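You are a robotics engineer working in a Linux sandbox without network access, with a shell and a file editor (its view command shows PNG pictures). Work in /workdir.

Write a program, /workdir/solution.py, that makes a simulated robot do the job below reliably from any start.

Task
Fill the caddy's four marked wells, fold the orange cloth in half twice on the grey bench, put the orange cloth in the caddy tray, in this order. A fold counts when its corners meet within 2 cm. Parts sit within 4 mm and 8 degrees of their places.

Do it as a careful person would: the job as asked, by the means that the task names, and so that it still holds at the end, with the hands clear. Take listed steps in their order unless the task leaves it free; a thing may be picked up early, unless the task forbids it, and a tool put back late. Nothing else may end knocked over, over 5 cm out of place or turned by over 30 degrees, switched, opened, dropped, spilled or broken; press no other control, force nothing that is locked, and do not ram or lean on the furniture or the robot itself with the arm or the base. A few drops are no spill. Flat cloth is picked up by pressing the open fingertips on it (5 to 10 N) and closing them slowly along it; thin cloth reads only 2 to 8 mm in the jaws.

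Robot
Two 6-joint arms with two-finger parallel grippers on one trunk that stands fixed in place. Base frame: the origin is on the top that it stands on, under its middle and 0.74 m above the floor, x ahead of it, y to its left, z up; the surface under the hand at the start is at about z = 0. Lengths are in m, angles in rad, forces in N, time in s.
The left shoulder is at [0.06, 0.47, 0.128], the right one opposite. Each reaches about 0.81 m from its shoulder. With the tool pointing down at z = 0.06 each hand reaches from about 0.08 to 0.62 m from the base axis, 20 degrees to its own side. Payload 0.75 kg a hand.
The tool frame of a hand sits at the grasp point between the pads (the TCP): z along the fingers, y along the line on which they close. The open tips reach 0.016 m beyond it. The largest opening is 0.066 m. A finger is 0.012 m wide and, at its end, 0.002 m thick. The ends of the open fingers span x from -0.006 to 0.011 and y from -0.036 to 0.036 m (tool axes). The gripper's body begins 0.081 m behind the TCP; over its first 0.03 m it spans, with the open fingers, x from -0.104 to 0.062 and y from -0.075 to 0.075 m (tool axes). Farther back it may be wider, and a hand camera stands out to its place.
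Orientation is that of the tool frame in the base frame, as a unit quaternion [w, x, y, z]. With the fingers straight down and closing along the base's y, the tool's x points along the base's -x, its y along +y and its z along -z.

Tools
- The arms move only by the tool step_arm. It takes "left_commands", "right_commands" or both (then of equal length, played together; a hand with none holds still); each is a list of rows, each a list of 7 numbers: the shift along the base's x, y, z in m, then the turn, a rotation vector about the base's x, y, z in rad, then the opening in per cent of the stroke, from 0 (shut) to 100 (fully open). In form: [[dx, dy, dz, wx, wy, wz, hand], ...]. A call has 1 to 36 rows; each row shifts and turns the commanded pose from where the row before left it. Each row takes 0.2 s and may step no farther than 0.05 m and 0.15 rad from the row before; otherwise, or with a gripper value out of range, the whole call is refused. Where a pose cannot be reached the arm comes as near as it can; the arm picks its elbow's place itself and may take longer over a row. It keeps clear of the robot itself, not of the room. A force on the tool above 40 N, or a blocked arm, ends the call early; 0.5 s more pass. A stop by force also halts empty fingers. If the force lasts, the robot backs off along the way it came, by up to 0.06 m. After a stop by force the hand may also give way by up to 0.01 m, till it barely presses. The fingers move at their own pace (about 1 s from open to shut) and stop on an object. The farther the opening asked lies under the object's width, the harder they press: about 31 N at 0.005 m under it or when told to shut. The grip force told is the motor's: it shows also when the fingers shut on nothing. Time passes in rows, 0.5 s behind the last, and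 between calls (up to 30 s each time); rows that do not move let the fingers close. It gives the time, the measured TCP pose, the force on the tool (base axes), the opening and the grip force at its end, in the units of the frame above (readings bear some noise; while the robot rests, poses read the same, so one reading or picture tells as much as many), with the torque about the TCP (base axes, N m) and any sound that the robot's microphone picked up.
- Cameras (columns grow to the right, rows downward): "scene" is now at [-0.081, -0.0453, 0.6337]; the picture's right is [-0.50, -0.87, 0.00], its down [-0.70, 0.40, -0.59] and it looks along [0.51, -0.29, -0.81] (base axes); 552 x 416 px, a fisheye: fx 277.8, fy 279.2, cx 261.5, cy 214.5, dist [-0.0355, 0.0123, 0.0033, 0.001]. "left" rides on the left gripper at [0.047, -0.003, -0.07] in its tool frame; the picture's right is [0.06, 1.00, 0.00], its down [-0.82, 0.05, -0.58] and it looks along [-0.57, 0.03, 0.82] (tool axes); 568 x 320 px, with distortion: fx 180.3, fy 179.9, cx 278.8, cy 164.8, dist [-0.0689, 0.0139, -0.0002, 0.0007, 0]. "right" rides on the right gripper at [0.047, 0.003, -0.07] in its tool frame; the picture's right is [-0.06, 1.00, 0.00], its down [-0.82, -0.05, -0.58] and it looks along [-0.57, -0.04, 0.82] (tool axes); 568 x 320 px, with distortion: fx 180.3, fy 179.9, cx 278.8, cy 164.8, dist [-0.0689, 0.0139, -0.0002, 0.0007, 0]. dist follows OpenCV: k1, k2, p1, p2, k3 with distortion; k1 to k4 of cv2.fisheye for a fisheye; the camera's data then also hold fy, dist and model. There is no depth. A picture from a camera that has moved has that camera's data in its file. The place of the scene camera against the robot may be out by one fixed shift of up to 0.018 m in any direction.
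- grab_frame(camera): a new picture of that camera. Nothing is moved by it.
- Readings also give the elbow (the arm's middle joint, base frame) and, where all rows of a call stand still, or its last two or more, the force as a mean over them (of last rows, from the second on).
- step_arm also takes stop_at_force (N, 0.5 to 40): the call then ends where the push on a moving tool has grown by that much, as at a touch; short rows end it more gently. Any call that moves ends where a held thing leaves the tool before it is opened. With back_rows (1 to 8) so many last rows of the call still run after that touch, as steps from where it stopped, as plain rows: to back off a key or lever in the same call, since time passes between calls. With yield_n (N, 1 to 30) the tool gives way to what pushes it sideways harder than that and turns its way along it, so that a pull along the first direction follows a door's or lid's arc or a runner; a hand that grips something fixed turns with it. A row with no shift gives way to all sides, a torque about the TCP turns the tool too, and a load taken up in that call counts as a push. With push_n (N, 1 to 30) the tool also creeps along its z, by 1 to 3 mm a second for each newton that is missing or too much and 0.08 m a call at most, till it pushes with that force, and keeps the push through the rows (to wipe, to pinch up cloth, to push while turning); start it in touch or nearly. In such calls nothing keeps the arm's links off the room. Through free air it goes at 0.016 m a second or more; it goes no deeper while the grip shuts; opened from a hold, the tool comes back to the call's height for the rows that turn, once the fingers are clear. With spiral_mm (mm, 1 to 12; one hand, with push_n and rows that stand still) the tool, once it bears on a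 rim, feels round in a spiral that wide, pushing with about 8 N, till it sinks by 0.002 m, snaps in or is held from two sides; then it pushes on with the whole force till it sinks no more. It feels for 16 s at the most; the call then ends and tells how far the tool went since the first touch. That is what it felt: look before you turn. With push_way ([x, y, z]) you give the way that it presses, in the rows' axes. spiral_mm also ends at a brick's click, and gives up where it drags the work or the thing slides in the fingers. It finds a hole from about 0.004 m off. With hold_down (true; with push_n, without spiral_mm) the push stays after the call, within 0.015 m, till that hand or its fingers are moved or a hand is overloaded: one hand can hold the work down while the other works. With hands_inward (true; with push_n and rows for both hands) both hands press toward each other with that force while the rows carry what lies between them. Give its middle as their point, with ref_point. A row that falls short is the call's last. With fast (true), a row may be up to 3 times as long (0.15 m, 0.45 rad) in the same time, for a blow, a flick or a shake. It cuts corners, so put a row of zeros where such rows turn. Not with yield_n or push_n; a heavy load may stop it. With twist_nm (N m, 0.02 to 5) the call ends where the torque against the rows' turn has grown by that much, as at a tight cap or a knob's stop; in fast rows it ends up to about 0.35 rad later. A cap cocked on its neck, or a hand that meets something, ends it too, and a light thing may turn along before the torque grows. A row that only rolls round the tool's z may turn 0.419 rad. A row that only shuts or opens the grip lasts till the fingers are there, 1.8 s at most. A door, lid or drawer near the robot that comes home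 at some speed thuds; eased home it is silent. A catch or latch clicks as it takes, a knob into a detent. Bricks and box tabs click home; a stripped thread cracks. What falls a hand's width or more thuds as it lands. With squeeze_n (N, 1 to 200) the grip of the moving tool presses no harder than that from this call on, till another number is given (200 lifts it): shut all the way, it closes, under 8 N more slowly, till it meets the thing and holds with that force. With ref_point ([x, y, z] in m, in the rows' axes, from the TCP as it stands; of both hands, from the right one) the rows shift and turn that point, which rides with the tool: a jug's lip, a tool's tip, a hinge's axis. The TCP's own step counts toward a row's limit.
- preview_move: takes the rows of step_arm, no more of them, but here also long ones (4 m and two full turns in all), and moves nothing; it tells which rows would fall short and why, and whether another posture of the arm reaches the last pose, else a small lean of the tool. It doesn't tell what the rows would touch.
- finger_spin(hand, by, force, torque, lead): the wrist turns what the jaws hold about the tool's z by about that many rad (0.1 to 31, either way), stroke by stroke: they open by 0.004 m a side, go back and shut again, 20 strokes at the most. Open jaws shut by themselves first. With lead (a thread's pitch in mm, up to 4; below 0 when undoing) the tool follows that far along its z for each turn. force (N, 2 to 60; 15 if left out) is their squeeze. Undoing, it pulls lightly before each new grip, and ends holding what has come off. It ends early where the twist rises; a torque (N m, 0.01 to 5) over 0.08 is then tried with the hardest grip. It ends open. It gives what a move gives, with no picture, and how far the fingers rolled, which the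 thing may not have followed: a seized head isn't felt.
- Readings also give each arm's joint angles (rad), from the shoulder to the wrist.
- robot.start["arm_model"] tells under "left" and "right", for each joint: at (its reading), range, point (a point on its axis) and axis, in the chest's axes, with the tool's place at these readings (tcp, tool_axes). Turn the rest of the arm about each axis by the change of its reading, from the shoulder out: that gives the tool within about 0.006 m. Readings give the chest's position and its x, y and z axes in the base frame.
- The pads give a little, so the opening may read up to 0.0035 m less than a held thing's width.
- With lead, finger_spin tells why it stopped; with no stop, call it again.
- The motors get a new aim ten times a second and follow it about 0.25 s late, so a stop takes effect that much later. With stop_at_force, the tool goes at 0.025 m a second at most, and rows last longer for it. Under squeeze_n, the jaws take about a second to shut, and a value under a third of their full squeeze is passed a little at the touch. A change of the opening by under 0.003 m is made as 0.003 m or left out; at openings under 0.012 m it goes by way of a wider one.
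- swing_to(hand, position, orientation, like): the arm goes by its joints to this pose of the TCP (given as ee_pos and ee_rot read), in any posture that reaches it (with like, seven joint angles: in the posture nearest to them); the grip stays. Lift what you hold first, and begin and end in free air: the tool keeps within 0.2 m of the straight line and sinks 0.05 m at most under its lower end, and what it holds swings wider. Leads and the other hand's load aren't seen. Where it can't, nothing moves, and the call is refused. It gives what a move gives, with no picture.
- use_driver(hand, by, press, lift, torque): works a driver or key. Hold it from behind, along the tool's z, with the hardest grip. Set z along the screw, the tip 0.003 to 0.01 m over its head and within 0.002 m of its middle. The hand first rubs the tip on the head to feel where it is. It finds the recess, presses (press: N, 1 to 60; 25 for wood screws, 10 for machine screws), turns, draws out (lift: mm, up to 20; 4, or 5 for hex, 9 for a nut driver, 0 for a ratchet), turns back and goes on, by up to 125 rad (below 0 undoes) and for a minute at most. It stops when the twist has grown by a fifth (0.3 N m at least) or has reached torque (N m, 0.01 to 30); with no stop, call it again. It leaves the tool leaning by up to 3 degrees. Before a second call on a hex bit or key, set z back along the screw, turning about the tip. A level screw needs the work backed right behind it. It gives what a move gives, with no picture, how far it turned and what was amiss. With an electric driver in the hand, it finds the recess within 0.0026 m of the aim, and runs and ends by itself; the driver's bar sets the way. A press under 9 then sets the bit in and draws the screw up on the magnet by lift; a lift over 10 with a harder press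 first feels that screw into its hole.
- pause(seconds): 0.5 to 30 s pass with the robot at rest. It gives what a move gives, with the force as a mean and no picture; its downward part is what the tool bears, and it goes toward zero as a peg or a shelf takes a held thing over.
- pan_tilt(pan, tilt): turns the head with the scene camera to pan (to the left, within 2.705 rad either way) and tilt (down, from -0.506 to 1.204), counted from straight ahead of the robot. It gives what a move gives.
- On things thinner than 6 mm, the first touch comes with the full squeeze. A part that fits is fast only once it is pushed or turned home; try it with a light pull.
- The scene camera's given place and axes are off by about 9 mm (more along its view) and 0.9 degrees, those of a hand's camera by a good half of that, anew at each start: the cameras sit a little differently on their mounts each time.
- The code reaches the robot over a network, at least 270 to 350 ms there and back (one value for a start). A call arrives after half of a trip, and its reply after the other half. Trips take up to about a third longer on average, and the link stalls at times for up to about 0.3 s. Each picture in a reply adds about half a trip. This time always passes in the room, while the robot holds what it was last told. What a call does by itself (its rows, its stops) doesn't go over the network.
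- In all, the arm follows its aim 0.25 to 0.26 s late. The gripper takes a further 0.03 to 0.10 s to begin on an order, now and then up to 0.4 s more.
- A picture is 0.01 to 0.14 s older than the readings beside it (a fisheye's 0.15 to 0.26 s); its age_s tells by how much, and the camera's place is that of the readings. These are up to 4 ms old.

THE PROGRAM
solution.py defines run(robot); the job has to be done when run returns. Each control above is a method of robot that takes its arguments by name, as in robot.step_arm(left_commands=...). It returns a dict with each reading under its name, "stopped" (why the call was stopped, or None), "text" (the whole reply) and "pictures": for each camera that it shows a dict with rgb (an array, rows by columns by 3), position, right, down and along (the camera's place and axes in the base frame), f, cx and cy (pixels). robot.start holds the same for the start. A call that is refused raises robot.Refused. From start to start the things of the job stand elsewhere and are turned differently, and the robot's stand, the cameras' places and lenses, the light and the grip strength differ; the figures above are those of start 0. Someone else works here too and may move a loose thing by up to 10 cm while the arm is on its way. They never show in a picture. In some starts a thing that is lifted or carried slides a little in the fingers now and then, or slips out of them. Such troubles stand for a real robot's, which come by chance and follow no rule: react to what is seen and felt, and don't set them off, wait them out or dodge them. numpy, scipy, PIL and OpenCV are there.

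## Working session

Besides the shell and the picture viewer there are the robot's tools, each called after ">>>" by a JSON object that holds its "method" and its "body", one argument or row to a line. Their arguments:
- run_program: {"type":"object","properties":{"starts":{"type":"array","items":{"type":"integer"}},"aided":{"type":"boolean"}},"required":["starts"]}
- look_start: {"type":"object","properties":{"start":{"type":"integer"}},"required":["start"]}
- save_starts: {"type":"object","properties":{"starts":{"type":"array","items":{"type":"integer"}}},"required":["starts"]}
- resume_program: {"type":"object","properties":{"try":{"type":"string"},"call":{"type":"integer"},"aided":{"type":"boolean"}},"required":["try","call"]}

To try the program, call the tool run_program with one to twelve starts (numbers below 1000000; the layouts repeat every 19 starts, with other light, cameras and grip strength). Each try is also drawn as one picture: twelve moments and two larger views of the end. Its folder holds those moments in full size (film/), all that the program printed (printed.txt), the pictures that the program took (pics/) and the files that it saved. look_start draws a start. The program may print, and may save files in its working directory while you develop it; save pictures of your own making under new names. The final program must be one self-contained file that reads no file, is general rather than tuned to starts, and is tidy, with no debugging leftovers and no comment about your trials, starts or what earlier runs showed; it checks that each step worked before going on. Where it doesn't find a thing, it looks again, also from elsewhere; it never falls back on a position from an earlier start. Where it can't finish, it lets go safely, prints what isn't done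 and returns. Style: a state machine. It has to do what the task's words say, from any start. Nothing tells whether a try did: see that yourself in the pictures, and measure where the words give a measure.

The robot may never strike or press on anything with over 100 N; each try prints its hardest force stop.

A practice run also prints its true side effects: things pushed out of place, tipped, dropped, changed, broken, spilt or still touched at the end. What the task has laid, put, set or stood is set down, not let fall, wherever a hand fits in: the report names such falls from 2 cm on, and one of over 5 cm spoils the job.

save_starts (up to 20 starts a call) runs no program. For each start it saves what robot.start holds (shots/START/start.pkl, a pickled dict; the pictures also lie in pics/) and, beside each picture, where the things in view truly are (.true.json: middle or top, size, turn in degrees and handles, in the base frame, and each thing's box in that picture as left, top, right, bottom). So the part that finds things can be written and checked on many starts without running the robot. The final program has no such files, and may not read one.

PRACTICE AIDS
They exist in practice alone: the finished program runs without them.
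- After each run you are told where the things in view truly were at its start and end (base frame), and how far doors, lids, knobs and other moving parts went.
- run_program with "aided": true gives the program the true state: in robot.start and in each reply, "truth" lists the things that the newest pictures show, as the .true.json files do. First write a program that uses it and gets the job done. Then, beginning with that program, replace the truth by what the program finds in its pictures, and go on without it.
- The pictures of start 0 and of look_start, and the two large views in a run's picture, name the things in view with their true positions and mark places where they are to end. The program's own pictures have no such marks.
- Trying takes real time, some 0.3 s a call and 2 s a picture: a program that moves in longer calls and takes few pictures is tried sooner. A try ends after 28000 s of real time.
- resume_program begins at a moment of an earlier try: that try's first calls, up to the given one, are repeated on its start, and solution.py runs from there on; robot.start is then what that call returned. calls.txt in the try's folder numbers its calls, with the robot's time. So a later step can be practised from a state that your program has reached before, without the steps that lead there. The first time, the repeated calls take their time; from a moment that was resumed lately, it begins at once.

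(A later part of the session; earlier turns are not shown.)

>>> {"method": "run_program", "body": {
  "starts": [1,2,5,7,9,11,12,14,15,16,17,18],
  "aided": true
}}

```text
start 1: the program ran to its end; ended at 550 s after 287 calls; force stops 1, the hardest at 40 N; side effects: none; picture: runs/076_start1/film.png
truly, at the start (base frame, m): teal caddy middle [0.331, -0.209, 0.014], turned -90.0 degrees; small spray bottle middle [0.506, -0.073, 0.05], turned 97.0 degrees; lens brush middle [0.165, 0.079, 0.048], turned -91.0 degrees; swab tube middle [0.363, 0.021, 0.04], turned -113.0 degrees; air duster can middle [0.18, -0.006, 0.05], turned 16.0 degrees; orange cloth middle [0.342, 0.165, 0.018], its own corners [[0.298, 0.245, 0.008], [0.333, 0.169, 0.001], [0.292, 0.124, 0.022], [0.395, 0.254, 0.001]], 27% lying open; grey bench top [0.341, -0.025, 0.0], turned -90.0 degrees; caddy tray top [0.303, -0.209, 0.004], turned -90.0 degrees; white panel meter middle [0.326, -0.36, 0.021], turned -90.0 degrees; black panel meter middle [0.246, -0.36, 0.021], turned -90.0 degrees; grey panel meter middle [0.406, -0.36, 0.021], turned -90.0 degrees; red mushroom head middle [0.364, -0.438, 0.013], turned -90.0 degrees; black pointer knob middle [0.298, -0.438, 0.01], turned -90.0 degrees; blue pointer knob middle [0.237, -0.438, 0.01], turned -90.0 degrees; yellow stop collar middle [0.441, -0.443, 0.005], turned -90.0 degrees; yellow patch lead middle [0.326, 0.434, 0.003]
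truly, at the end (base frame, m): teal caddy middle [0.331, -0.209, 0.014], turned -90.0 degrees; small spray bottle middle [0.43, -0.135, 0.054], turned 132.0 degrees; lens brush middle [0.429, -0.184, 0.052], turned -42.0 degrees; swab tube middle [0.429, -0.23, 0.044], turned -162.0 degrees; air duster can middle [0.428, -0.282, 0.054], turned 1.0 degrees; orange cloth middle [0.295, -0.212, 0.011], its own corners [[0.36, -0.141, 0.01], [0.37, -0.146, 0.006], [0.366, -0.174, 0.013], [0.356, -0.16, 0.005]], 27% lying open; grey bench top [0.341, -0.025, 0.0], turned -90.0 degrees; caddy tray top [0.303, -0.209, 0.004], turned -90.0 degrees; blue pointer knob middle [0.237, -0.438, 0.01], turned -90.0 degrees; black pointer knob middle [0.298, -0.438, 0.01], turned -90.0 degrees; black panel meter middle [0.246, -0.36, 0.021], turned -90.0 degrees; purple network plug middle [0.217, 0.569, 0.007], turned 0.0 degrees; red mushroom head middle [0.364, -0.438, 0.013], turned -90.0 degrees; purple patch lead middle [0.238, 0.434, 0.003]; white panel meter middle [0.326, -0.36, 0.021], turned -90.0 degrees; purple network plug middle [0.259, 0.569, 0.007], turned 0.0 degrees
Done.

start 2: the program ran to its end; ended at 653 s after 351 calls; force stops 0; side effects: none; picture: runs/076_start2/film.png
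truly, at the start (base frame, m): teal caddy middle [0.348, -0.215, 0.014], turned -91.0 degrees; small spray bottle middle [0.213, 0.121, 0.05], turned -128.0 degrees; lens brush middle [0.494, -0.028, 0.048], turned 159.0 degrees; swab tube middle [0.298, -0.034, 0.04], turned 46.0 degrees; air duster can middle [0.218, -0.021, 0.05], turned -30.0 degrees; orange cloth middle [0.363, 0.215, 0.019], its own corners [[0.291, 0.273, 0.012], [0.35, 0.22, 0.001], [0.323, 0.176, 0.025], [0.419, 0.305, 0.001]], 29% lying open; grey bench top [0.341, -0.025, 0.0], turned -90.0 degrees; caddy tray top [0.321, -0.214, 0.004], turned -91.0 degrees; white panel meter middle [0.326, -0.36, 0.021], turned -90.0 degrees; black panel meter middle [0.246, -0.36, 0.021], turned -90.0 degrees; grey panel meter middle [0.406, -0.36, 0.021], turned -90.0 degrees; yellow patch lead middle [0.325, 0.434, 0.003]; red mushroom head middle [0.364, -0.438, 0.013], turned -90.0 degrees; black pointer knob middle [0.298, -0.438, 0.01], turned -90.0 degrees; purple patch lead middle [0.237, 0.434, 0.003]; blue pointer knob middle [0.237, -0.438, 0.01], turned -90.0 degrees
truly, at the end (base frame, m): teal caddy middle [0.348, -0.215, 0.014], turned -91.0 degrees; small spray bottle middle [0.447, -0.142, 0.054], turned -76.0 degrees; lens brush middle [0.447, -0.191, 0.052], turned 155.0 degrees; swab tube middle [0.447, -0.237, 0.044], turned 26.0 degrees; air duster can middle [0.446, -0.288, 0.054], turned -43.0 degrees; orange cloth middle [0.313, -0.238, 0.011], its own corners [[0.386, -0.186, 0.008], [0.377, -0.189, 0.018], [0.385, -0.192, 0.019], [0.378, -0.18, 0.007]], 25% lying open; grey bench top [0.341, -0.025, 0.0], turned -90.0 degrees; caddy tray top [0.321, -0.214, 0.004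], turned -91.0 degrees; blue pointer knob middle [0.237, -0.438, 0.01], turned -90.0 degrees; black pointer knob middle [0.298, -0.438, 0.01], turned -90.0 degrees; black panel meter middle [0.246, -0.36, 0.021], turned -90.0 degrees; red mushroom head middle [0.364, -0.438, 0.013], turned -90.0 degrees; white panel meter middle [0.326, -0.36, 0.021], turned -90.0 degrees; purple network plug middle [0.217, 0.57, 0.007], turned 0.0 degrees; purple patch lead middle [0.237, 0.434, 0.003]; purple network plug middle [0.259, 0.57, 0.007], turned 0.0 degrees
Done.

start 5: the program ran to its end; ended at 697 s after 371 calls; force stops 0; side effects: none; picture: runs/076_start5/film.png
truly, at the start (base frame, m): teal caddy middle [0.449, -0.206, 0.014], turned -92.0 degrees; small spray bottle middle [0.387, -0.007, 0.05], turned 25.0 degrees; lens brush middle [0.494, -0.052, 0.048], turned 148.0 degrees; swab tube middle [0.448, 0.084, 0.04], turned 126.0 degrees; air duster can middle [0.182, -0.18, 0.05], turned -43.0 degrees; orange cloth middle [0.29, 0.153, 0.018], its own corners [[0.251, 0.25, 0.025], [0.272, 0.165, 0.001], [0.245, 0.1, 0.018], [0.325, 0.253, 0.001]], 28% lying open; grey bench top [0.341, -0.025, 0.0], turned -90.0 degrees; caddy tray top [0.422, -0.205, 0.004], turned -92.0 degrees; white panel meter middle [0.326, -0.36, 0.021], turned -90.0 degrees; black panel meter middle [0.246, -0.36, 0.021], turned -90.0 degrees; grey panel meter middle [0.406, -0.36, 0.021], turned -90.0 degrees; black pointer knob middle [0.298, -0.438, 0.01], turned -90.0 degrees; red mushroom head middle [0.364, -0.438, 0.013], turned -90.0 degrees; blue pointer knob middle [0.237, -0.438, 0.01], turned -90.0 degrees; yellow patch lead middle [0.325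, 0.434, 0.003]; purple patch lead middle [0.237, 0.434, 0.003]
truly, at the end (base frame, m): teal caddy middle [0.447, -0.206, 0.014], turned -93.0 degrees; small spray bottle middle [0.549, -0.137, 0.054], turned -8.0 degrees; lens brush middle [0.546, -0.186, 0.052], turned 167.0 degrees; swab tube middle [0.546, -0.233, 0.044], turned 107.0 degrees; air duster can middle [0.542, -0.283, 0.054], turned -56.0 degrees; orange cloth middle [0.402, -0.21, 0.01], its own corners [[0.447, -0.144, 0.005], [0.451, -0.142, 0.011], [0.477, -0.144, 0.014], [0.472, -0.152, 0.019]], 27% lying open; grey bench top [0.341, -0.025, 0.0], turned -90.0 degrees; caddy tray top [0.42, -0.205, 0.004], turned -93.0 degrees; blue pointer knob middle [0.237, -0.438, 0.01], turned -90.0 degrees; black pointer knob middle [0.298, -0.438, 0.01], turned -90.0 degrees; purple network plug middle [0.217, 0.57, 0.007], turned 0.0 degrees; purple network plug middle [0.259, 0.57, 0.007], turned 0.0 degrees; purple patch lead middle [0.237, 0.434, 0.003]; black panel meter middle [0.246, -0.36, 0.021], turned -90.0 degrees; yellow network plug middle [0.305, 0.57, 0.007], turned 0.0 degrees; red mushroom head middle [0.364, -0.438, 0.013], turned -90.0 degrees
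Done.

start 7: the program ran to its end; ended at 662 s after 353 calls; force stops 1, the hardest at 40 N; side effects: none; picture: runs/076_start7/film.png
truly, at the start (base frame, m): teal caddy middle [0.529, -0.148, 0.014], turned 85.0 degrees; small spray bottle middle [0.457, 0.096, 0.05], turned 63.0 degrees; lens brush middle [0.273, -0.11, 0.048], turned 42.0 degrees; swab tube middle [0.235, -0.026, 0.04], turned -132.0 degrees; air duster can middle [0.123, -0.139, 0.05], turned 26.0 degrees; orange cloth middle [0.307, 0.12, 0.019], its own corners [[0.244, 0.206, 0.03], [0.286, 0.12, 0.001], [0.255, 0.084, 0.006], [0.375, 0.183, 0.001]], 26% lying open; grey bench top [0.341, -0.025, 0.0], turned -90.0 degrees; caddy tray top [0.557, -0.151, 0.004], turned 85.0 degrees; white panel meter middle [0.326, -0.36, 0.021], turned -90.0 degrees; black panel meter middle [0.246, -0.36, 0.021], turned -90.0 degrees; grey panel meter middle [0.406, -0.36, 0.021], turned -90.0 degrees; yellow patch lead middle [0.326, 0.434, 0.003]; purple patch lead middle [0.238, 0.434, 0.003]; black pointer knob middle [0.298, -0.438, 0.01], turned -90.0 degrees; red mushroom head middle [0.364, -0.438, 0.013], turned -90.0 degrees; blue pointer knob middle [0.237, -0.438, 0.01], turned -90.0 degrees
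truly, at the end (base frame, m): teal caddy middle [0.529, -0.148, 0.014], turned 85.0 degrees; small spray bottle middle [0.424, -0.214, 0.054], turned 43.0 degrees; lens brush middle [0.428, -0.164, 0.052], turned 46.0 degrees; swab tube middle [0.433, -0.117, 0.044], turned -123.0 degrees; air duster can middle [0.438, -0.066, 0.054], turned 6.0 degrees; orange cloth middle [0.541, -0.155, 0.01], its own corners [[0.606, -0.086, 0.012], [0.594, -0.084, 0.024], [0.594, -0.077, 0.01], [0.605, -0.092, 0.005]], 26% lying open; grey bench top [0.341, -0.025, 0.0], turned -90.0 degrees; caddy tray top [0.556, -0.151, 0.004], turned 85.0 degrees; blue pointer knob middle [0.237, -0.438, 0.01], turned -90.0 degrees; black pointer knob middle [0.298, -0.438, 0.01], turned -90.0 degrees; purple network plug middle [0.217, 0.569, 0.007], turned 0.0 degrees; purple network plug middle [0.259, 0.569, 0.007], turned 0.0 degrees; black panel meter middle [0.246, -0.36, 0.021], turned -90.0 degrees; purple patch lead middle [0.238, 0.434, 0.003]; red mushroom head middle [0.364, -0.438, 0.013], turned -90.0 degrees; white panel meter middle [0.326, -0.36, 0.021], turned -90.0 degrees
Done.

start 9: the program ran to its end; ended at 597 s after 331 calls; force stops 0; side effects: none; picture: runs/076_start9/film.png
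truly, at the start (base frame, m): teal caddy middle [0.327, -0.187, 0.014], turned -86.0 degrees; small spray bottle middle [0.492, -0.134, 0.05], turned 58.0 degrees; lens brush middle [0.098, -0.083, 0.048], turned -86.0 degrees; swab tube middle [0.178, 0.065, 0.04], turned 120.0 degrees; air duster can middle [0.498, -0.023, 0.05], turned -6.0 degrees; orange cloth middle [0.371, 0.208, 0.02], its own corners [[0.322, 0.284, 0.006], [0.36, 0.205, 0.001], [0.314, 0.182, 0.006], [0.446, 0.281, 0.001]], 24% lying open; grey bench top [0.341, -0.025, 0.0], turned -90.0 degrees; caddy tray top [0.299, -0.188, 0.004], turned -86.0 degrees; white panel meter middle [0.326, -0.36, 0.021], turned -90.0 degrees; black panel meter middle [0.246, -0.36, 0.021], turned -90.0 degrees; grey panel meter middle [0.406, -0.36, 0.021], turned -90.0 degrees; red mushroom head middle [0.364, -0.438, 0.013], turned -90.0 degrees; black pointer knob middle [0.298, -0.438, 0.01], turned -90.0 degrees; blue pointer knob middle [0.237, -0.438, 0.01], turned -90.0 degrees; yellow stop collar middle [0.441, -0.443, 0.005], turned -90.0 degrees; yellow patch lead middle [0.326, 0.434, 0.003]
truly, at the end (base frame, m): teal caddy middle [0.327, -0.187, 0.014], turned -86.0 degrees; small spray bottle middle [0.42, -0.105, 0.054], turned 44.0 degrees; lens brush middle [0.424, -0.154, 0.052], turned -106.0 degrees; swab tube middle [0.426, -0.201, 0.044], turned 104.0 degrees; air duster can middle [0.43, -0.253, 0.054], turned 27.0 degrees; orange cloth middle [0.302, -0.201, 0.011], its own corners [[0.364, -0.131, 0.005], [0.369, -0.146, 0.008], [0.385, -0.161, 0.019], [0.362, -0.175, 0.011]], 26% lying open; grey bench top [0.341, -0.025, 0.0], turned -90.0 degrees; caddy tray top [0.299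, -0.188, 0.004], turned -86.0 degrees; blue pointer knob middle [0.237, -0.438, 0.01], turned -90.0 degrees; black pointer knob middle [0.298, -0.438, 0.01], turned -90.0 degrees; black panel meter middle [0.246, -0.36, 0.021], turned -90.0 degrees; purple network plug middle [0.217, 0.569, 0.007], turned 0.0 degrees; purple patch lead middle [0.238, 0.434, 0.003]; purple network plug middle [0.259, 0.569, 0.007], turned 0.0 degrees; white panel meter middle [0.326, -0.36, 0.021], turned -90.0 degrees; red mushroom head middle [0.364, -0.438, 0.013], turned -90.0 degrees
Done.

start 11: the program ran to its end; ended at 791 s after 407 calls; force stops 0; side effects: none; picture: runs/076_start11/film.png
truly, at the start (base frame, m): teal caddy middle [0.283, -0.191, 0.014], turned -82.0 degrees; small spray bottle middle [0.184, 0.095, 0.05], turned -57.0 degrees; lens brush middle [0.475, 0.086, 0.048], turned -14.0 degrees; swab tube middle [0.483, -0.113, 0.04], turned -50.0 degrees; air duster can middle [0.363, -0.024, 0.05], turned -63.0 degrees; orange cloth middle [0.363, 0.191, 0.02], its own corners [[0.298, 0.259, 0.015], [0.345, 0.192, 0.001], [0.309, 0.155, 0.001], [0.442, 0.245, 0.001]], 24% lying open; grey bench top [0.341, -0.025, 0.0], turned -90.0 degrees; caddy tray top [0.256, -0.195, 0.004], turned -82.0 degrees; white panel meter middle [0.326, -0.36, 0.021], turned -90.0 degrees; black panel meter middle [0.246, -0.36, 0.021], turned -90.0 degrees; grey panel meter middle [0.406, -0.36, 0.021], turned -90.0 degrees; black pointer knob middle [0.298, -0.438, 0.01], turned -90.0 degrees; red mushroom head middle [0.364, -0.438, 0.013], turned -90.0 degrees; yellow patch lead middle [0.325, 0.434, 0.003]; blue pointer knob middle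 [0.237, -0.438, 0.01], turned -90.0 degrees; purple patch lead middle [0.237, 0.434, 0.003]
truly, at the end (base frame, m): teal caddy middle [0.283, -0.191, 0.014], turned -82.0 degrees; small spray bottle middle [0.37, -0.105, 0.054], turned -96.0 degrees; lens brush middle [0.378, -0.154, 0.052], turned -18.0 degrees; swab tube middle [0.383, -0.199, 0.044], turned 6.0 degrees; air duster can middle [0.39, -0.249, 0.054], turned 9.0 degrees; orange cloth middle [0.253, -0.208, 0.011], its own corners [[0.319, -0.142, 0.006], [0.318, -0.146, 0.012], [0.313, -0.151, 0.012], [0.303, -0.129, 0.013]], 26% lying open; grey bench top [0.341, -0.025, 0.0], turned -90.0 degrees; caddy tray top [0.255, -0.195, 0.004], turned -82.0 degrees; blue pointer knob middle [0.237, -0.438, 0.01], turned -90.0 degrees; black pointer knob middle [0.298, -0.438, 0.01], turned -90.0 degrees; black panel meter middle [0.246, -0.36, 0.021], turned -90.0 degrees; purple network plug middle [0.217, 0.57, 0.007], turned 0.0 degrees; purple network plug middle [0.259, 0.57, 0.007], turned 0.0 degrees; purple patch lead middle [0.237, 0.434, 0.003]; red mushroom head middle [0.364, -0.438, 0.013], turned -90.0 degrees; white panel meter middle [0.326, -0.36, 0.021], turned -90.0 degrees
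Done.

start 12: the program ran to its end; ended at 866 s after 465 calls; force stops 1, the hardest at 40 N; side effects: none; picture: runs/076_start12/film.png
truly, at the start (base frame, m): teal caddy middle [0.333, -0.15, 0.014], turned -88.0 degrees; small spray bottle middle [0.425, 0.03, 0.05], turned 118.0 degrees; lens brush middle [0.367, 0.043, 0.048], turned 144.0 degrees; swab tube middle [0.267, 0.153, 0.04], turned 179.0 degrees; air duster can middle [0.295, 0.084, 0.05], turned 105.0 degrees; orange cloth middle [0.363, 0.211, 0.019], its own corners [[0.293, 0.271, 0.013], [0.349, 0.213, 0.001], [0.311, 0.169, 0.011], [0.437, 0.275, 0.003]], 24% lying open; grey bench top [0.341, 0.025, 0.0], turned -90.0 degrees; caddy tray top [0.305, -0.151, 0.004], turned -88.0 degrees; black panel meter middle [0.246, -0.31, 0.021], turned -90.0 degrees; white panel meter middle [0.326, -0.31, 0.021], turned -90.0 degrees; grey panel meter middle [0.406, -0.31, 0.021], turned -90.0 degrees; yellow patch lead middle [0.325, 0.484, 0.003]; purple patch lead middle [0.237, 0.484, 0.003]; black pointer knob middle [0.298, -0.388, 0.01], turned -90.0 degrees; blue pointer knob middle [0.237, -0.388, 0.01], turned -90.0 degrees; red mushroom head middle [0.364, -0.388, 0.013], turned -90.0 degrees
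truly, at the end (base frame, m): teal caddy middle [0.332, -0.151, 0.014], turned -88.0 degrees; small spray bottle middle [0.429, -0.074, 0.054], turned 82.0 degrees; lens brush middle [0.429, -0.124, 0.052], turned 165.0 degrees; swab tube middle [0.432, -0.169, 0.044], turned 142.0 degrees; air duster can middle [0.433, -0.221, 0.054], turned 108.0 degrees; orange cloth middle [0.309, -0.15, 0.01], its own corners [[0.379, -0.098, 0.024], [0.332, -0.059, 0.005], [0.34, -0.06, 0.01], [0.38, -0.089, 0.016]], 29% lying open; grey bench top [0.341, 0.025, 0.0], turned -90.0 degrees; caddy tray top [0.305, -0.152, 0.004], turned -88.0 degrees; purple patch lead middle [0.237, 0.484, 0.003]; blue pointer knob middle [0.237, -0.388, 0.01], turned -90.0 degrees; black pointer knob middle [0.298, -0.388, 0.01], turned -90.0 degrees; yellow patch lead middle [0.325, 0.484, 0.003]; red mushroom head middle [0.364, -0.388, 0.013], turned -90.0 degrees; purple network plug middle [0.217, 0.62, 0.007], turned 0.0 degrees; black panel meter middle [0.246, -0.31, 0.021], turned -90.0 degrees; purple network plug middle [0.259, 0.62, 0.007], turned 0.0 degrees
Done.

start 14: the program ran to its end; ended at 740 s after 351 calls; force stops 0; side effects: none; picture: runs/076_start14/film.png
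truly, at the start (base frame, m): teal caddy middle [0.295, -0.151, 0.014], turned -90.0 degrees; small spray bottle middle [0.337, 0.062, 0.05], turned -97.0 degrees; lens brush middle [0.397, 0.099, 0.048], turned -120.0 degrees; swab tube middle [0.52, -0.001, 0.04], turned 117.0 degrees; air duster can middle [0.23, 0.008, 0.05], turned 141.0 degrees; orange cloth middle [0.381, 0.261, 0.02], its own corners [[0.3, 0.298, 0.019], [0.354, 0.262, 0.003], [0.353, 0.197, 0.015], [0.416, 0.362, 0.001]], 28% lying open; grey bench top [0.341, 0.025, 0.0], turned -90.0 degrees; caddy tray top [0.267, -0.151, 0.004], turned -90.0 degrees; white panel meter middle [0.326, -0.31, 0.021], turned -90.0 degrees; grey panel meter middle [0.406, -0.31, 0.021], turned -90.0 degrees; black panel meter middle [0.246, -0.31, 0.021], turned -90.0 degrees; red mushroom head middle [0.364, -0.388, 0.013], turned -90.0 degrees; black pointer knob middle [0.298, -0.388, 0.01], turned -90.0 degrees; blue pointer knob middle [0.237, -0.388, 0.01], turned -90.0 degrees; yellow stop collar middle [0.441, -0.393, 0.005], turned -90.0 degrees; yellow patch lead middle [0.326, 0.484, 0.003]
truly, at the end (base frame, m): teal caddy middle [0.262, -0.166, 0.014], turned -99.0 degrees; small spray bottle middle [0.372, -0.108, 0.054], turned -164.0 degrees; lens brush middle [0.362, -0.158, 0.052], turned -143.0 degrees; swab tube middle [0.355, -0.202, 0.044], turned 27.0 degrees; air duster can middle [0.346, -0.253, 0.054], turned 126.0 degrees; orange cloth middle [0.381, 0.261, 0.02], its own corners [[0.3, 0.298, 0.019], [0.354, 0.262, 0.003], [0.353, 0.197, 0.015], [0.416, 0.362, 0.001]], 28% lying open; grey bench top [0.341, 0.025, 0.0], turned -90.0 degrees; caddy tray top [0.235, -0.161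, 0.004], turned -99.0 degrees; purple patch lead middle [0.238, 0.484, 0.003]; blue pointer knob middle [0.237, -0.388, 0.01], turned -90.0 degrees; black pointer knob middle [0.298, -0.388, 0.01], turned -90.0 degrees; red mushroom head middle [0.364, -0.388, 0.013], turned -90.0 degrees; purple network plug middle [0.217, 0.619, 0.007], turned 0.0 degrees; yellow patch lead middle [0.326, 0.484, 0.003]; purple network plug middle [0.259, 0.619, 0.007], turned 0.0 degrees; black panel meter middle [0.246, -0.31, 0.021], turned -90.0 degrees
Not done: the swab tube is not in its well; the cloth is not folded twice; the cloth is not in the tray

start 15: the program ran to its end; ended at 538 s after 274 calls; force stops 0; side effects: none; picture: runs/076_start15/film.png
truly, at the start (base frame, m): teal caddy middle [0.395, -0.271, 0.014], turned -77.0 degrees; small spray bottle middle [0.394, -0.099, 0.05], turned 68.0 degrees; lens brush middle [0.18, -0.262, 0.048], turned 64.0 degrees; swab tube middle [0.214, -0.124, 0.04], turned 91.0 degrees; air duster can middle [0.206, -0.189, 0.05], turned 176.0 degrees; orange cloth middle [0.371, 0.09, 0.018], its own corners [[0.28, 0.131, 0.017], [0.322, 0.093, 0.001], [0.361, 0.042, 0.017], [0.425, 0.198, 0.001]], 32% lying open; grey bench top [0.341, -0.125, 0.0], turned -90.0 degrees; caddy tray top [0.368, -0.277, 0.004], turned -77.0 degrees; yellow network plug middle [0.347, 0.469, 0.007], turned 0.0 degrees; yellow network plug middle [0.305, 0.469, 0.007], turned 0.0 degrees; red network plug middle [0.347, 0.551, 0.007], turned -180.0 degrees; patch chart middle [0.615, 0.51, 0.133], turned -90.0 degrees; red network plug middle [0.305, 0.551, 0.007], turned -180.0 degrees; white panel meter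 middle [0.326, -0.46, 0.021], turned -90.0 degrees; purple network plug middle [0.259, 0.469, 0.007], turned 0.0 degrees; black panel meter middle [0.246, -0.46, 0.021], turned -90.0 degrees
truly, at the end (base frame, m): teal caddy middle [0.216, -0.232, 0.014], turned -62.0 degrees; small spray bottle middle [0.269, -0.121, 0.054], turned 70.0 degrees; lens brush middle [0.296, -0.199, 0.05], turned 138.0 degrees; swab tube middle [0.233, -0.173, 0.019], turned -160.0 degrees; air duster can middle [0.336, -0.249, 0.054], turned -12.0 degrees; orange cloth middle [0.371, 0.09, 0.018], its own corners [[0.28, 0.131, 0.017], [0.322, 0.093, 0.001], [0.361, 0.042, 0.017], [0.425, 0.198, 0.001]], 32% lying open; grey bench top [0.341, -0.125, 0.0], turned -90.0 degrees; caddy tray top [0.191, -0.245, 0.004], turned -62.0 degrees; black panel meter middle [0.246, -0.46, 0.021], turned -90.0 degrees; white panel meter middle [0.326, -0.46, 0.021], turned -90.0 degrees; purple network plug middle [0.217, 0.469, 0.007], turned 0.0 degrees; purple network plug middle [0.259, 0.469, 0.007], turned 0.0 degrees; green network plug middle [0.217, 0.551, 0.007], turned 180.0 degrees; blue pointer knob middle [0.237, -0.538, 0.01], turned -90.0 degrees; green network plug middle [0.259, 0.551, 0.007], turned 180.0 degrees; black pointer knob middle [0.298, -0.538, 0.01], turned -90.0 degrees
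Not done: the swab tube is not in its well; the cloth is not folded twice; the cloth is not in the tray

start 16: the program ran to its end; ended at 795 s after 444 calls; force stops 0; side effects: none; picture: runs/076_start16/film.png
truly, at the start (base frame, m): teal caddy middle [0.321, -0.179, 0.014], turned -85.0 degrees; small spray bottle middle [0.227, 0.073, 0.05], turned 87.0 degrees; lens brush middle [0.358, -0.008, 0.048], turned -159.0 degrees; swab tube middle [0.427, -0.011, 0.04], turned 175.0 degrees; air duster can middle [0.141, -0.033, 0.05], turned -3.0 degrees; orange cloth middle [0.388, 0.184, 0.019], its own corners [[0.3, 0.239, 0.022], [0.367, 0.189, 0.001], [0.359, 0.126, 0.012], [0.447, 0.275, 0.001]], 29% lying open; grey bench top [0.341, -0.025, 0.0], turned -90.0 degrees; caddy tray top [0.294, -0.181, 0.004], turned -85.0 degrees; grey panel meter middle [0.406, -0.36, 0.021], turned -90.0 degrees; white panel meter middle [0.326, -0.36, 0.021], turned -90.0 degrees; black panel meter middle [0.246, -0.36, 0.021], turned -90.0 degrees; red mushroom head middle [0.364, -0.438, 0.013], turned -90.0 degrees; black pointer knob middle [0.298, -0.438, 0.01], turned -90.0 degrees; yellow stop collar middle [0.441, -0.443, 0.005], turned -90.0 degrees; blue pointer knob middle [0.237, -0.438, 0.01], turned -90.0 degrees; yellow patch lead middle [0.326, 0.434, 0.003]
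truly, at the end (base frame, m): teal caddy middle [0.321, -0.179, 0.014], turned -85.0 degrees; small spray bottle middle [0.414, -0.097, 0.054], turned 37.0 degrees; lens brush middle [0.417, -0.146, 0.052], turned -127.0 degrees; swab tube middle [0.421, -0.192, 0.044], turned -129.0 degrees; air duster can middle [0.426, -0.243, 0.054], turned -16.0 degrees; orange cloth middle [0.286, -0.145, 0.014], its own corners [[0.357, -0.135, 0.016], [0.323, -0.14, 0.019], [0.273, -0.023, 0.008], [0.257, -0.027, 0.016]], 34% lying open; grey bench top [0.341, -0.025, 0.0], turned -90.0 degrees; caddy tray top [0.294, -0.181, 0.004], turned -85.0 degrees; blue pointer knob middle [0.237, -0.438, 0.01], turned -90.0 degrees; black pointer knob middle [0.298, -0.438, 0.01], turned -90.0 degrees; purple network plug middle [0.217, 0.569, 0.007], turned 0.0 degrees; purple network plug middle [0.259, 0.569, 0.007], turned 0.0 degrees; black panel meter middle [0.246, -0.36, 0.021], turned -90.0 degrees; purple patch lead middle [0.238, 0.434, 0.003]; red mushroom head middle [0.364, -0.438, 0.013], turned -90.0 degrees; yellow network plug middle [0.305, 0.569, 0.007], turned 0.0 degrees
Not done: the cloth is not in the tray

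start 17: the program ran to its end; ended at 649 s after 360 calls; force stops 1, the hardest at 40 N; side effects: none; picture: runs/076_start17/film.png
truly, at the start (base frame, m): teal caddy middle [0.307, -0.144, 0.014], turned -79.0 degrees; small spray bottle middle [0.519, -0.038, 0.05], turned -24.0 degrees; lens brush middle [0.255, 0.113, 0.048], turned 115.0 degrees; swab tube middle [0.304, 0.053, 0.04], turned -46.0 degrees; air duster can middle [0.209, 0.048, 0.05], turned 170.0 degrees; orange cloth middle [0.393, 0.251, 0.02], its own corners [[0.309, 0.291, 0.01], [0.362, 0.243, 0.001], [0.367, 0.22, 0.011], [0.486, 0.321, 0.001]], 27% lying open; grey bench top [0.341, 0.025, 0.0], turned -90.0 degrees; caddy tray top [0.28, -0.149, 0.004], turned -79.0 degrees; white panel meter middle [0.326, -0.31, 0.021], turned -90.0 degrees; black panel meter middle [0.246, -0.31, 0.021], turned -90.0 degrees; grey panel meter middle [0.406, -0.31, 0.021], turned -90.0 degrees; red mushroom head middle [0.364, -0.388, 0.013], turned -90.0 degrees; black pointer knob middle [0.298, -0.388, 0.01], turned -90.0 degrees; yellow patch lead middle [0.326, 0.484, 0.003]; blue pointer knob middle [0.237, -0.388, 0.01], turned -90.0 degrees; purple patch lead middle [0.238, 0.484, 0.003]
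truly, at the end (base frame, m): teal caddy middle [0.307, -0.144, 0.014], turned -79.0 degrees; small spray bottle middle [0.39, -0.051, 0.054], turned -27.0 degrees; lens brush middle [0.398, -0.101, 0.052], turned 93.0 degrees; swab tube middle [0.408, -0.145, 0.044], turned -91.0 degrees; air duster can middle [0.418, -0.196, 0.054], turned 167.0 degrees; orange cloth middle [0.272, -0.169, 0.01], its own corners [[0.321, -0.078, 0.012], [0.333, -0.101, 0.012], [0.294, -0.086, 0.009], [0.306, -0.101, 0.005]], 27% lying open; grey bench top [0.341, 0.025, 0.0], turned -90.0 degrees; caddy tray top [0.28, -0.149, 0.004], turned -79.0 degrees; purple patch lead middle [0.238, 0.484, 0.003]; blue pointer knob middle [0.237, -0.388, 0.01], turned -90.0 degrees; black pointer knob middle [0.298, -0.388, 0.01], turned -90.0 degrees; purple network plug middle [0.217, 0.619, 0.007], turned 0.0 degrees; red mushroom head middle [0.364, -0.388, 0.013], turned -90.0 degrees; yellow patch lead middle [0.326, 0.484, 0.003]; purple network plug middle [0.259, 0.619, 0.007], turned 0.0 degrees; black panel meter middle [0.246, -0.31, 0.021], turned -90.0 degrees
Done.

start 18: the program ran to its end; ended at 858 s after 447 calls; force stops 1, the hardest at 40 N; side effects: none; picture: runs/076_start18/film.png
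truly, at the start (base frame, m): teal caddy middle [0.418, -0.303, 0.014], turned -83.0 degrees; small spray bottle middle [0.182, -0.139, 0.05], turned -121.0 degrees; lens brush middle [0.274, -0.12, 0.048], turned -148.0 degrees; swab tube middle [0.417, -0.109, 0.04], turned 39.0 degrees; air duster can middle [0.213, -0.027, 0.05], turned -125.0 degrees; orange cloth middle [0.394, 0.078, 0.018], its own corners [[0.297, 0.093, 0.021], [0.359, 0.062, 0.003], [0.386, 0.014, 0.01], [0.4, 0.172, 0.001]], 29% lying open; grey bench top [0.341, -0.125, 0.0], turned -90.0 degrees; caddy tray top [0.39, -0.306, 0.004], turned -83.0 degrees; white panel meter middle [0.326, -0.46, 0.021], turned -90.0 degrees; grey panel meter middle [0.406, -0.46, 0.021], turned -90.0 degrees; black panel meter middle [0.246, -0.46, 0.021], turned -90.0 degrees; yellow patch lead middle [0.326, 0.334, 0.003]; purple patch lead middle [0.238, 0.334, 0.003]; red mushroom head middle [0.364, -0.538, 0.013], turned -90.0 degrees; black pointer knob middle [0.298, -0.538, 0.01], turned -90.0 degrees; blue pointer knob middle [0.237, -0.538, 0.01], turned -90.0 degrees
truly, at the end (base frame, m): teal caddy middle [0.418, -0.303, 0.014], turned -83.0 degrees; small spray bottle middle [0.507, -0.217, 0.054], turned -160.0 degrees; lens brush middle [0.513, -0.266, 0.052], turned -124.0 degrees; swab tube middle [0.518, -0.312, 0.044], turned 60.0 degrees; air duster can middle [0.524, -0.364, 0.054], turned -123.0 degrees; orange cloth middle [0.397, -0.316, 0.01], its own corners [[0.444, -0.265, 0.022], [0.446, -0.238, 0.005], [0.461, -0.243, 0.005], [0.452, -0.243, 0.01]], 27% lying open; grey bench top [0.341, -0.125, 0.0], turned -90.0 degrees; caddy tray top [0.39, -0.306, 0.004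], turned -83.0 degrees; black panel meter middle [0.246, -0.46, 0.021], turned -90.0 degrees; white panel meter middle [0.326, -0.46, 0.021], turned -90.0 degrees; purple network plug middle [0.217, 0.47, 0.007], turned 0.0 degrees; purple network plug middle [0.259, 0.47, 0.007], turned 0.0 degrees; green network plug middle [0.217, 0.551, 0.007], turned -180.0 degrees; blue pointer knob middle [0.237, -0.538, 0.01], turned -90.0 degrees; green network plug middle [0.259, 0.551, 0.007], turned -180.0 degrees; black pointer knob middle [0.298, -0.538, 0.01], turned -90.0 degrees
Done.
```

```bash
cd /workdir; python tmp/q.py 076 | sed -E 's/low([12])\/[^ ]*/low\1/g' | cut -c1-900
```

```text
--1: #109 A0.29 dragF #123 A0.38 dragN #138 A0.52 #153 PINCH233 spread #169 A1.05 #187 PINCH237 low2 low2 #204 **FOLD1[22,27] #210 **FOLD1p[8,26] #213 A0.56 turn-91[ #222 A0.55 [8,26] #238 PINCH75 bare0.0 low2 low2 #258 **FOLD2[8,12,21,28,28,34] #262 A0.29 #276 CARRY #284 **END[11,18,19,20,29,33]
--2: #13!!stopped in row 5 (right hand): the held thing left #159 A0.32 dragF #173 A0.33 dragN #187 A0.57 dragF #201 A0.79 #216 PINCH220 spread #232 A1.08 #249 PINCH238 low2 low2 #264 **FOLD1[11,21] #270 **FOLD1p[8,23] #273 A0.56 turn-90[ #282 A0.53 [8,20] #298 PINCH60 bare0.0 low2 low2 low2 #324 **FOLD2[5,7,13,13,14,17] #328 A0.28 #340 CARRY #348 **END[8,10,12,13,14,18]
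--5: #151 A0.29 dragF #165 A0.4 dragN #179 A0.59 dragF #193 A0.73 #209 PINCH227 spread #225 A0.99 #240 PINCH214 low2 low2 #257 **FOLD1[27,36] #264 **FOLD1p[27,36] #267 A0.5 turn92[ #276 A0.5 [27,36] #292 PINCH89 bare0.40 #294!!a layer of the cloth has stayed behind #300 A0.49 #316 PINCH72 bare0.0 low2 low2 #336 **FOLD2[9,17,20,25,26,31] #340 A0.28 turn-3[ #349 A0.28 [9,18,19,24,26,31] #360 CARRY #368 **END[7,10,24,26,29,31]
--7: #139 A0.27 dragF #153 A0.44 dragN #167 A0.57 dragF #179 A0.59 dragN #193 A0.59 #208 PINCH212 spread #226 A0.98 #242 PINCH204 low2 low2 #257 **FOLD1[13,15] #264 **FOLD1p[10,13] #267 A0.51 turn-85[ #276 A0.51 [10,13] #292 PINCH85 bare0.0 low2 low2 #314 **FOLD2[9,9,13,16,17,22] #318 A0.27 turn-13[ #327 A0.27 [9,9,13,16,17,22] #342 CARRY #350 **END[9,15,15,17,19,23]
--9: #134 A0.26 dragF #148 A0.49 dragN #162 A0.59 dragF #176 A0.7 #191 PINCH223 spread #208 A1.02 #223 PINCH213 low2 low2 #240 **FOLD1[10,12] #247 **FOLD1p[10,20] #250 A0.5 turn90[ #259 A0.51 [9,19] #275 PINCH49 bare0.0 low1 low1 #296 **FOLD2[9,25,26,32,35,41] #300 A0.27 turn1[ #309 A0.27 [9,25,27,32,34,41] #320 CARRY #328 **END[16,24,28,29,39,44]
--11: #155 A0.28 dragF #169 A0.49 dragN #183 A0.43 dragF #197 A0.47 dragN #211 A0.45 #225 PINCH176 spread #244 A0.61 dragN #257 A0.72 #272 PINCH223 spread #288 A0.84 #303 PINCH236 low2 low2 #316 **FOLD1[9,17] #322 **FOLD1p[9,14] #325 A0.54 turn-77[ #334 A0.55 [10,13] #349 PINCH58 bare0.0 low2 low2 #371 **FOLD2[7,8,11,13,15,17] #375 A0.28 turn-2[ #384 A0.28 [7,8,11,13,16,17] #396 CARRY #404 **END[7,7,12,21,22,24]
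--12: #181 A0.29 dragF #195 A0.39 dragN #209 A0.5 #225!!stopped in row 3 (right hand): the held thing left #231 A0.46 #247 PINCH229 spread #266 A1.07 #282 PINCH220 #285!!the cloth is not in the fingers #289 A1.03 #307 PINCH202 low2 low2 #321!!stopped in row 2 (right hand): the force on the to spread #339 A1.06 #354 PINCH221 low2 low2 #368 **FOLD1[8,22] #375 **FOLD1p[10,24] #378 A0.56 turn-82[ #387 A0.53 [9,23] #403 PINCH63 bare0.0 low2 low2 low2 #430!!the arm fell short of its aim #434 A0.3 turn1[ #443 A0.3 [10,23,31,32,43,43] #454 CARRY #462 **END[9,12,49,56,57,63]
--14: #303!!the wells cannot be made out
--15: #127!!the wells cannot be made out #168!!the wells cannot be made out #236!!the wells cannot be made out
--16: #143 A0.29 dragF #157 A0.4 dragN #171 A0.48 #190!!stopped in row 3 (right hand): the held thing left #196 A0.47 #212 PINCH224 spread #229 A0.97 #245!!stopped in row 3 (right hand): the held thing left #251 A0.97 #257!!the cloth's corner is not where it was #261 A0.97 #276 PINCH201 low1 low1 spread #305 A0.96 #321 PINCH218 low2 low2 #336 **FOLD1[15,45] #343 **FOLD1p[22,41] #346 A0.48 turn-75[ #355 A0.47 [22,28] #370 PINCH71 bare0.0 low2 low2 #390 **FOLD2[17,21,22,26,28,34] #394 A0.27 #407 CARRY #415 **END[18,23] #424 **END[17,28] #433 **END[17,32] #441 **END[18,34]
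--17: #167 A0.29 dragF #181 A0.39 dragN #195 A0.56 #211 PINCH224 spread #229 A0.98 #245 PINCH226 low2 low2 #262 **FOLD1[12,17] #269 **FOLD1p[5,18] #272 A0.51 turn-85[ #281 A0.51 [7,21] #298 PINCH91 bare0.0 low1 low2 low2 #324 **FOLD2[8,25,26,29,29,35] #328 A0.27 turn5[ #337 A0.27 [8,26,27,30,30,36] #349 CARRY #357 **END[19,25,27,28,28,41]
--18: #117 A0.31 dragF #127!!stopped in row 3 (left hand): the force on the too #131 A0.32 dragN #145 A0.32 dragF #159 A0.44 #174 PINCH169 spread #190 A0.63 dragF #201 A0.73 #216 PINCH230 spread #234 A0.96 #249 PINCH209 low2 low2 spread #275 A0.97 #290 PINCH210 low1 low1 spread #316 A0.96 #331 PINCH207 low2 low2 #346 **FOLD1[14,23] #352 **FOLD1p[10,23] #355 A0.51 turn-88[ #364 A0.48 [9,24] turn-7[ #373 A0.48 [10,26] #389 PINCH68 bare0.0 low2 low2 #411 **FOLD2[11,12,15,23,26,30] #415 A0.26 turn1[ #424 A0.27 [11,13,14,22,26,30] #436 CARRY #444 **END[9,10,15,26,31,32]
```

```bash
cd /workdir; cp -r dev dev_076; ls; wc -l dev/*.py; python tmp/q.py 076 14 15 | sed -E 's/low([12])\/[^ ]*/low\1/g' | head -80
```

```text
dev
dev_021
dev_026
dev_039
dev_056
dev_062
dev_064
dev_076
old
pics
runs
shots
solution.py
start0
tmp
    28 dev/e1.py
    33 dev/e2.py
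   116 dev/lib0.py
   232 dev/p1_base.py
   340 dev/p2_vision.py
   221 dev/p3_arms.py
    68 dev/p4_parts.py
   190 dev/p5_cloth.py
    46 dev/p7_dbg.py
   433 dev/p8_job.py
   584 dev/p9_fold.py
    30 dev/x_air.py
    53 dev/x_c.py
    42 dev/x_cr.py
    67 dev/x_d.py
    15 dev/x_drop.py
    65 dev/x_edge.py
    54 dev/x_fast.py
    87 dev/x_flip.py
   223 dev/x_fold.py
    36 dev/x_iron.py
    26 dev/x_lay.py
    38 dev/x_lev.py
    61 dev/x_mid.py
    48 dev/x_mid2.py
    48 dev/x_one.py
    42 dev/x_one2.py
    46 dev/x_one3.py
    31 dev/x_p2.py
    63 dev/x_pinch.py
    56 dev/x_rel.py
     9 dev/x_res.py
   112 dev/x_scoop.py
    47 dev/x_two.py
  3590 total
--14: #303!!the wells cannot be made out
--15: #127!!the wells cannot be made out #168!!the wells cannot be made out #236!!the wells cannot be made out
```

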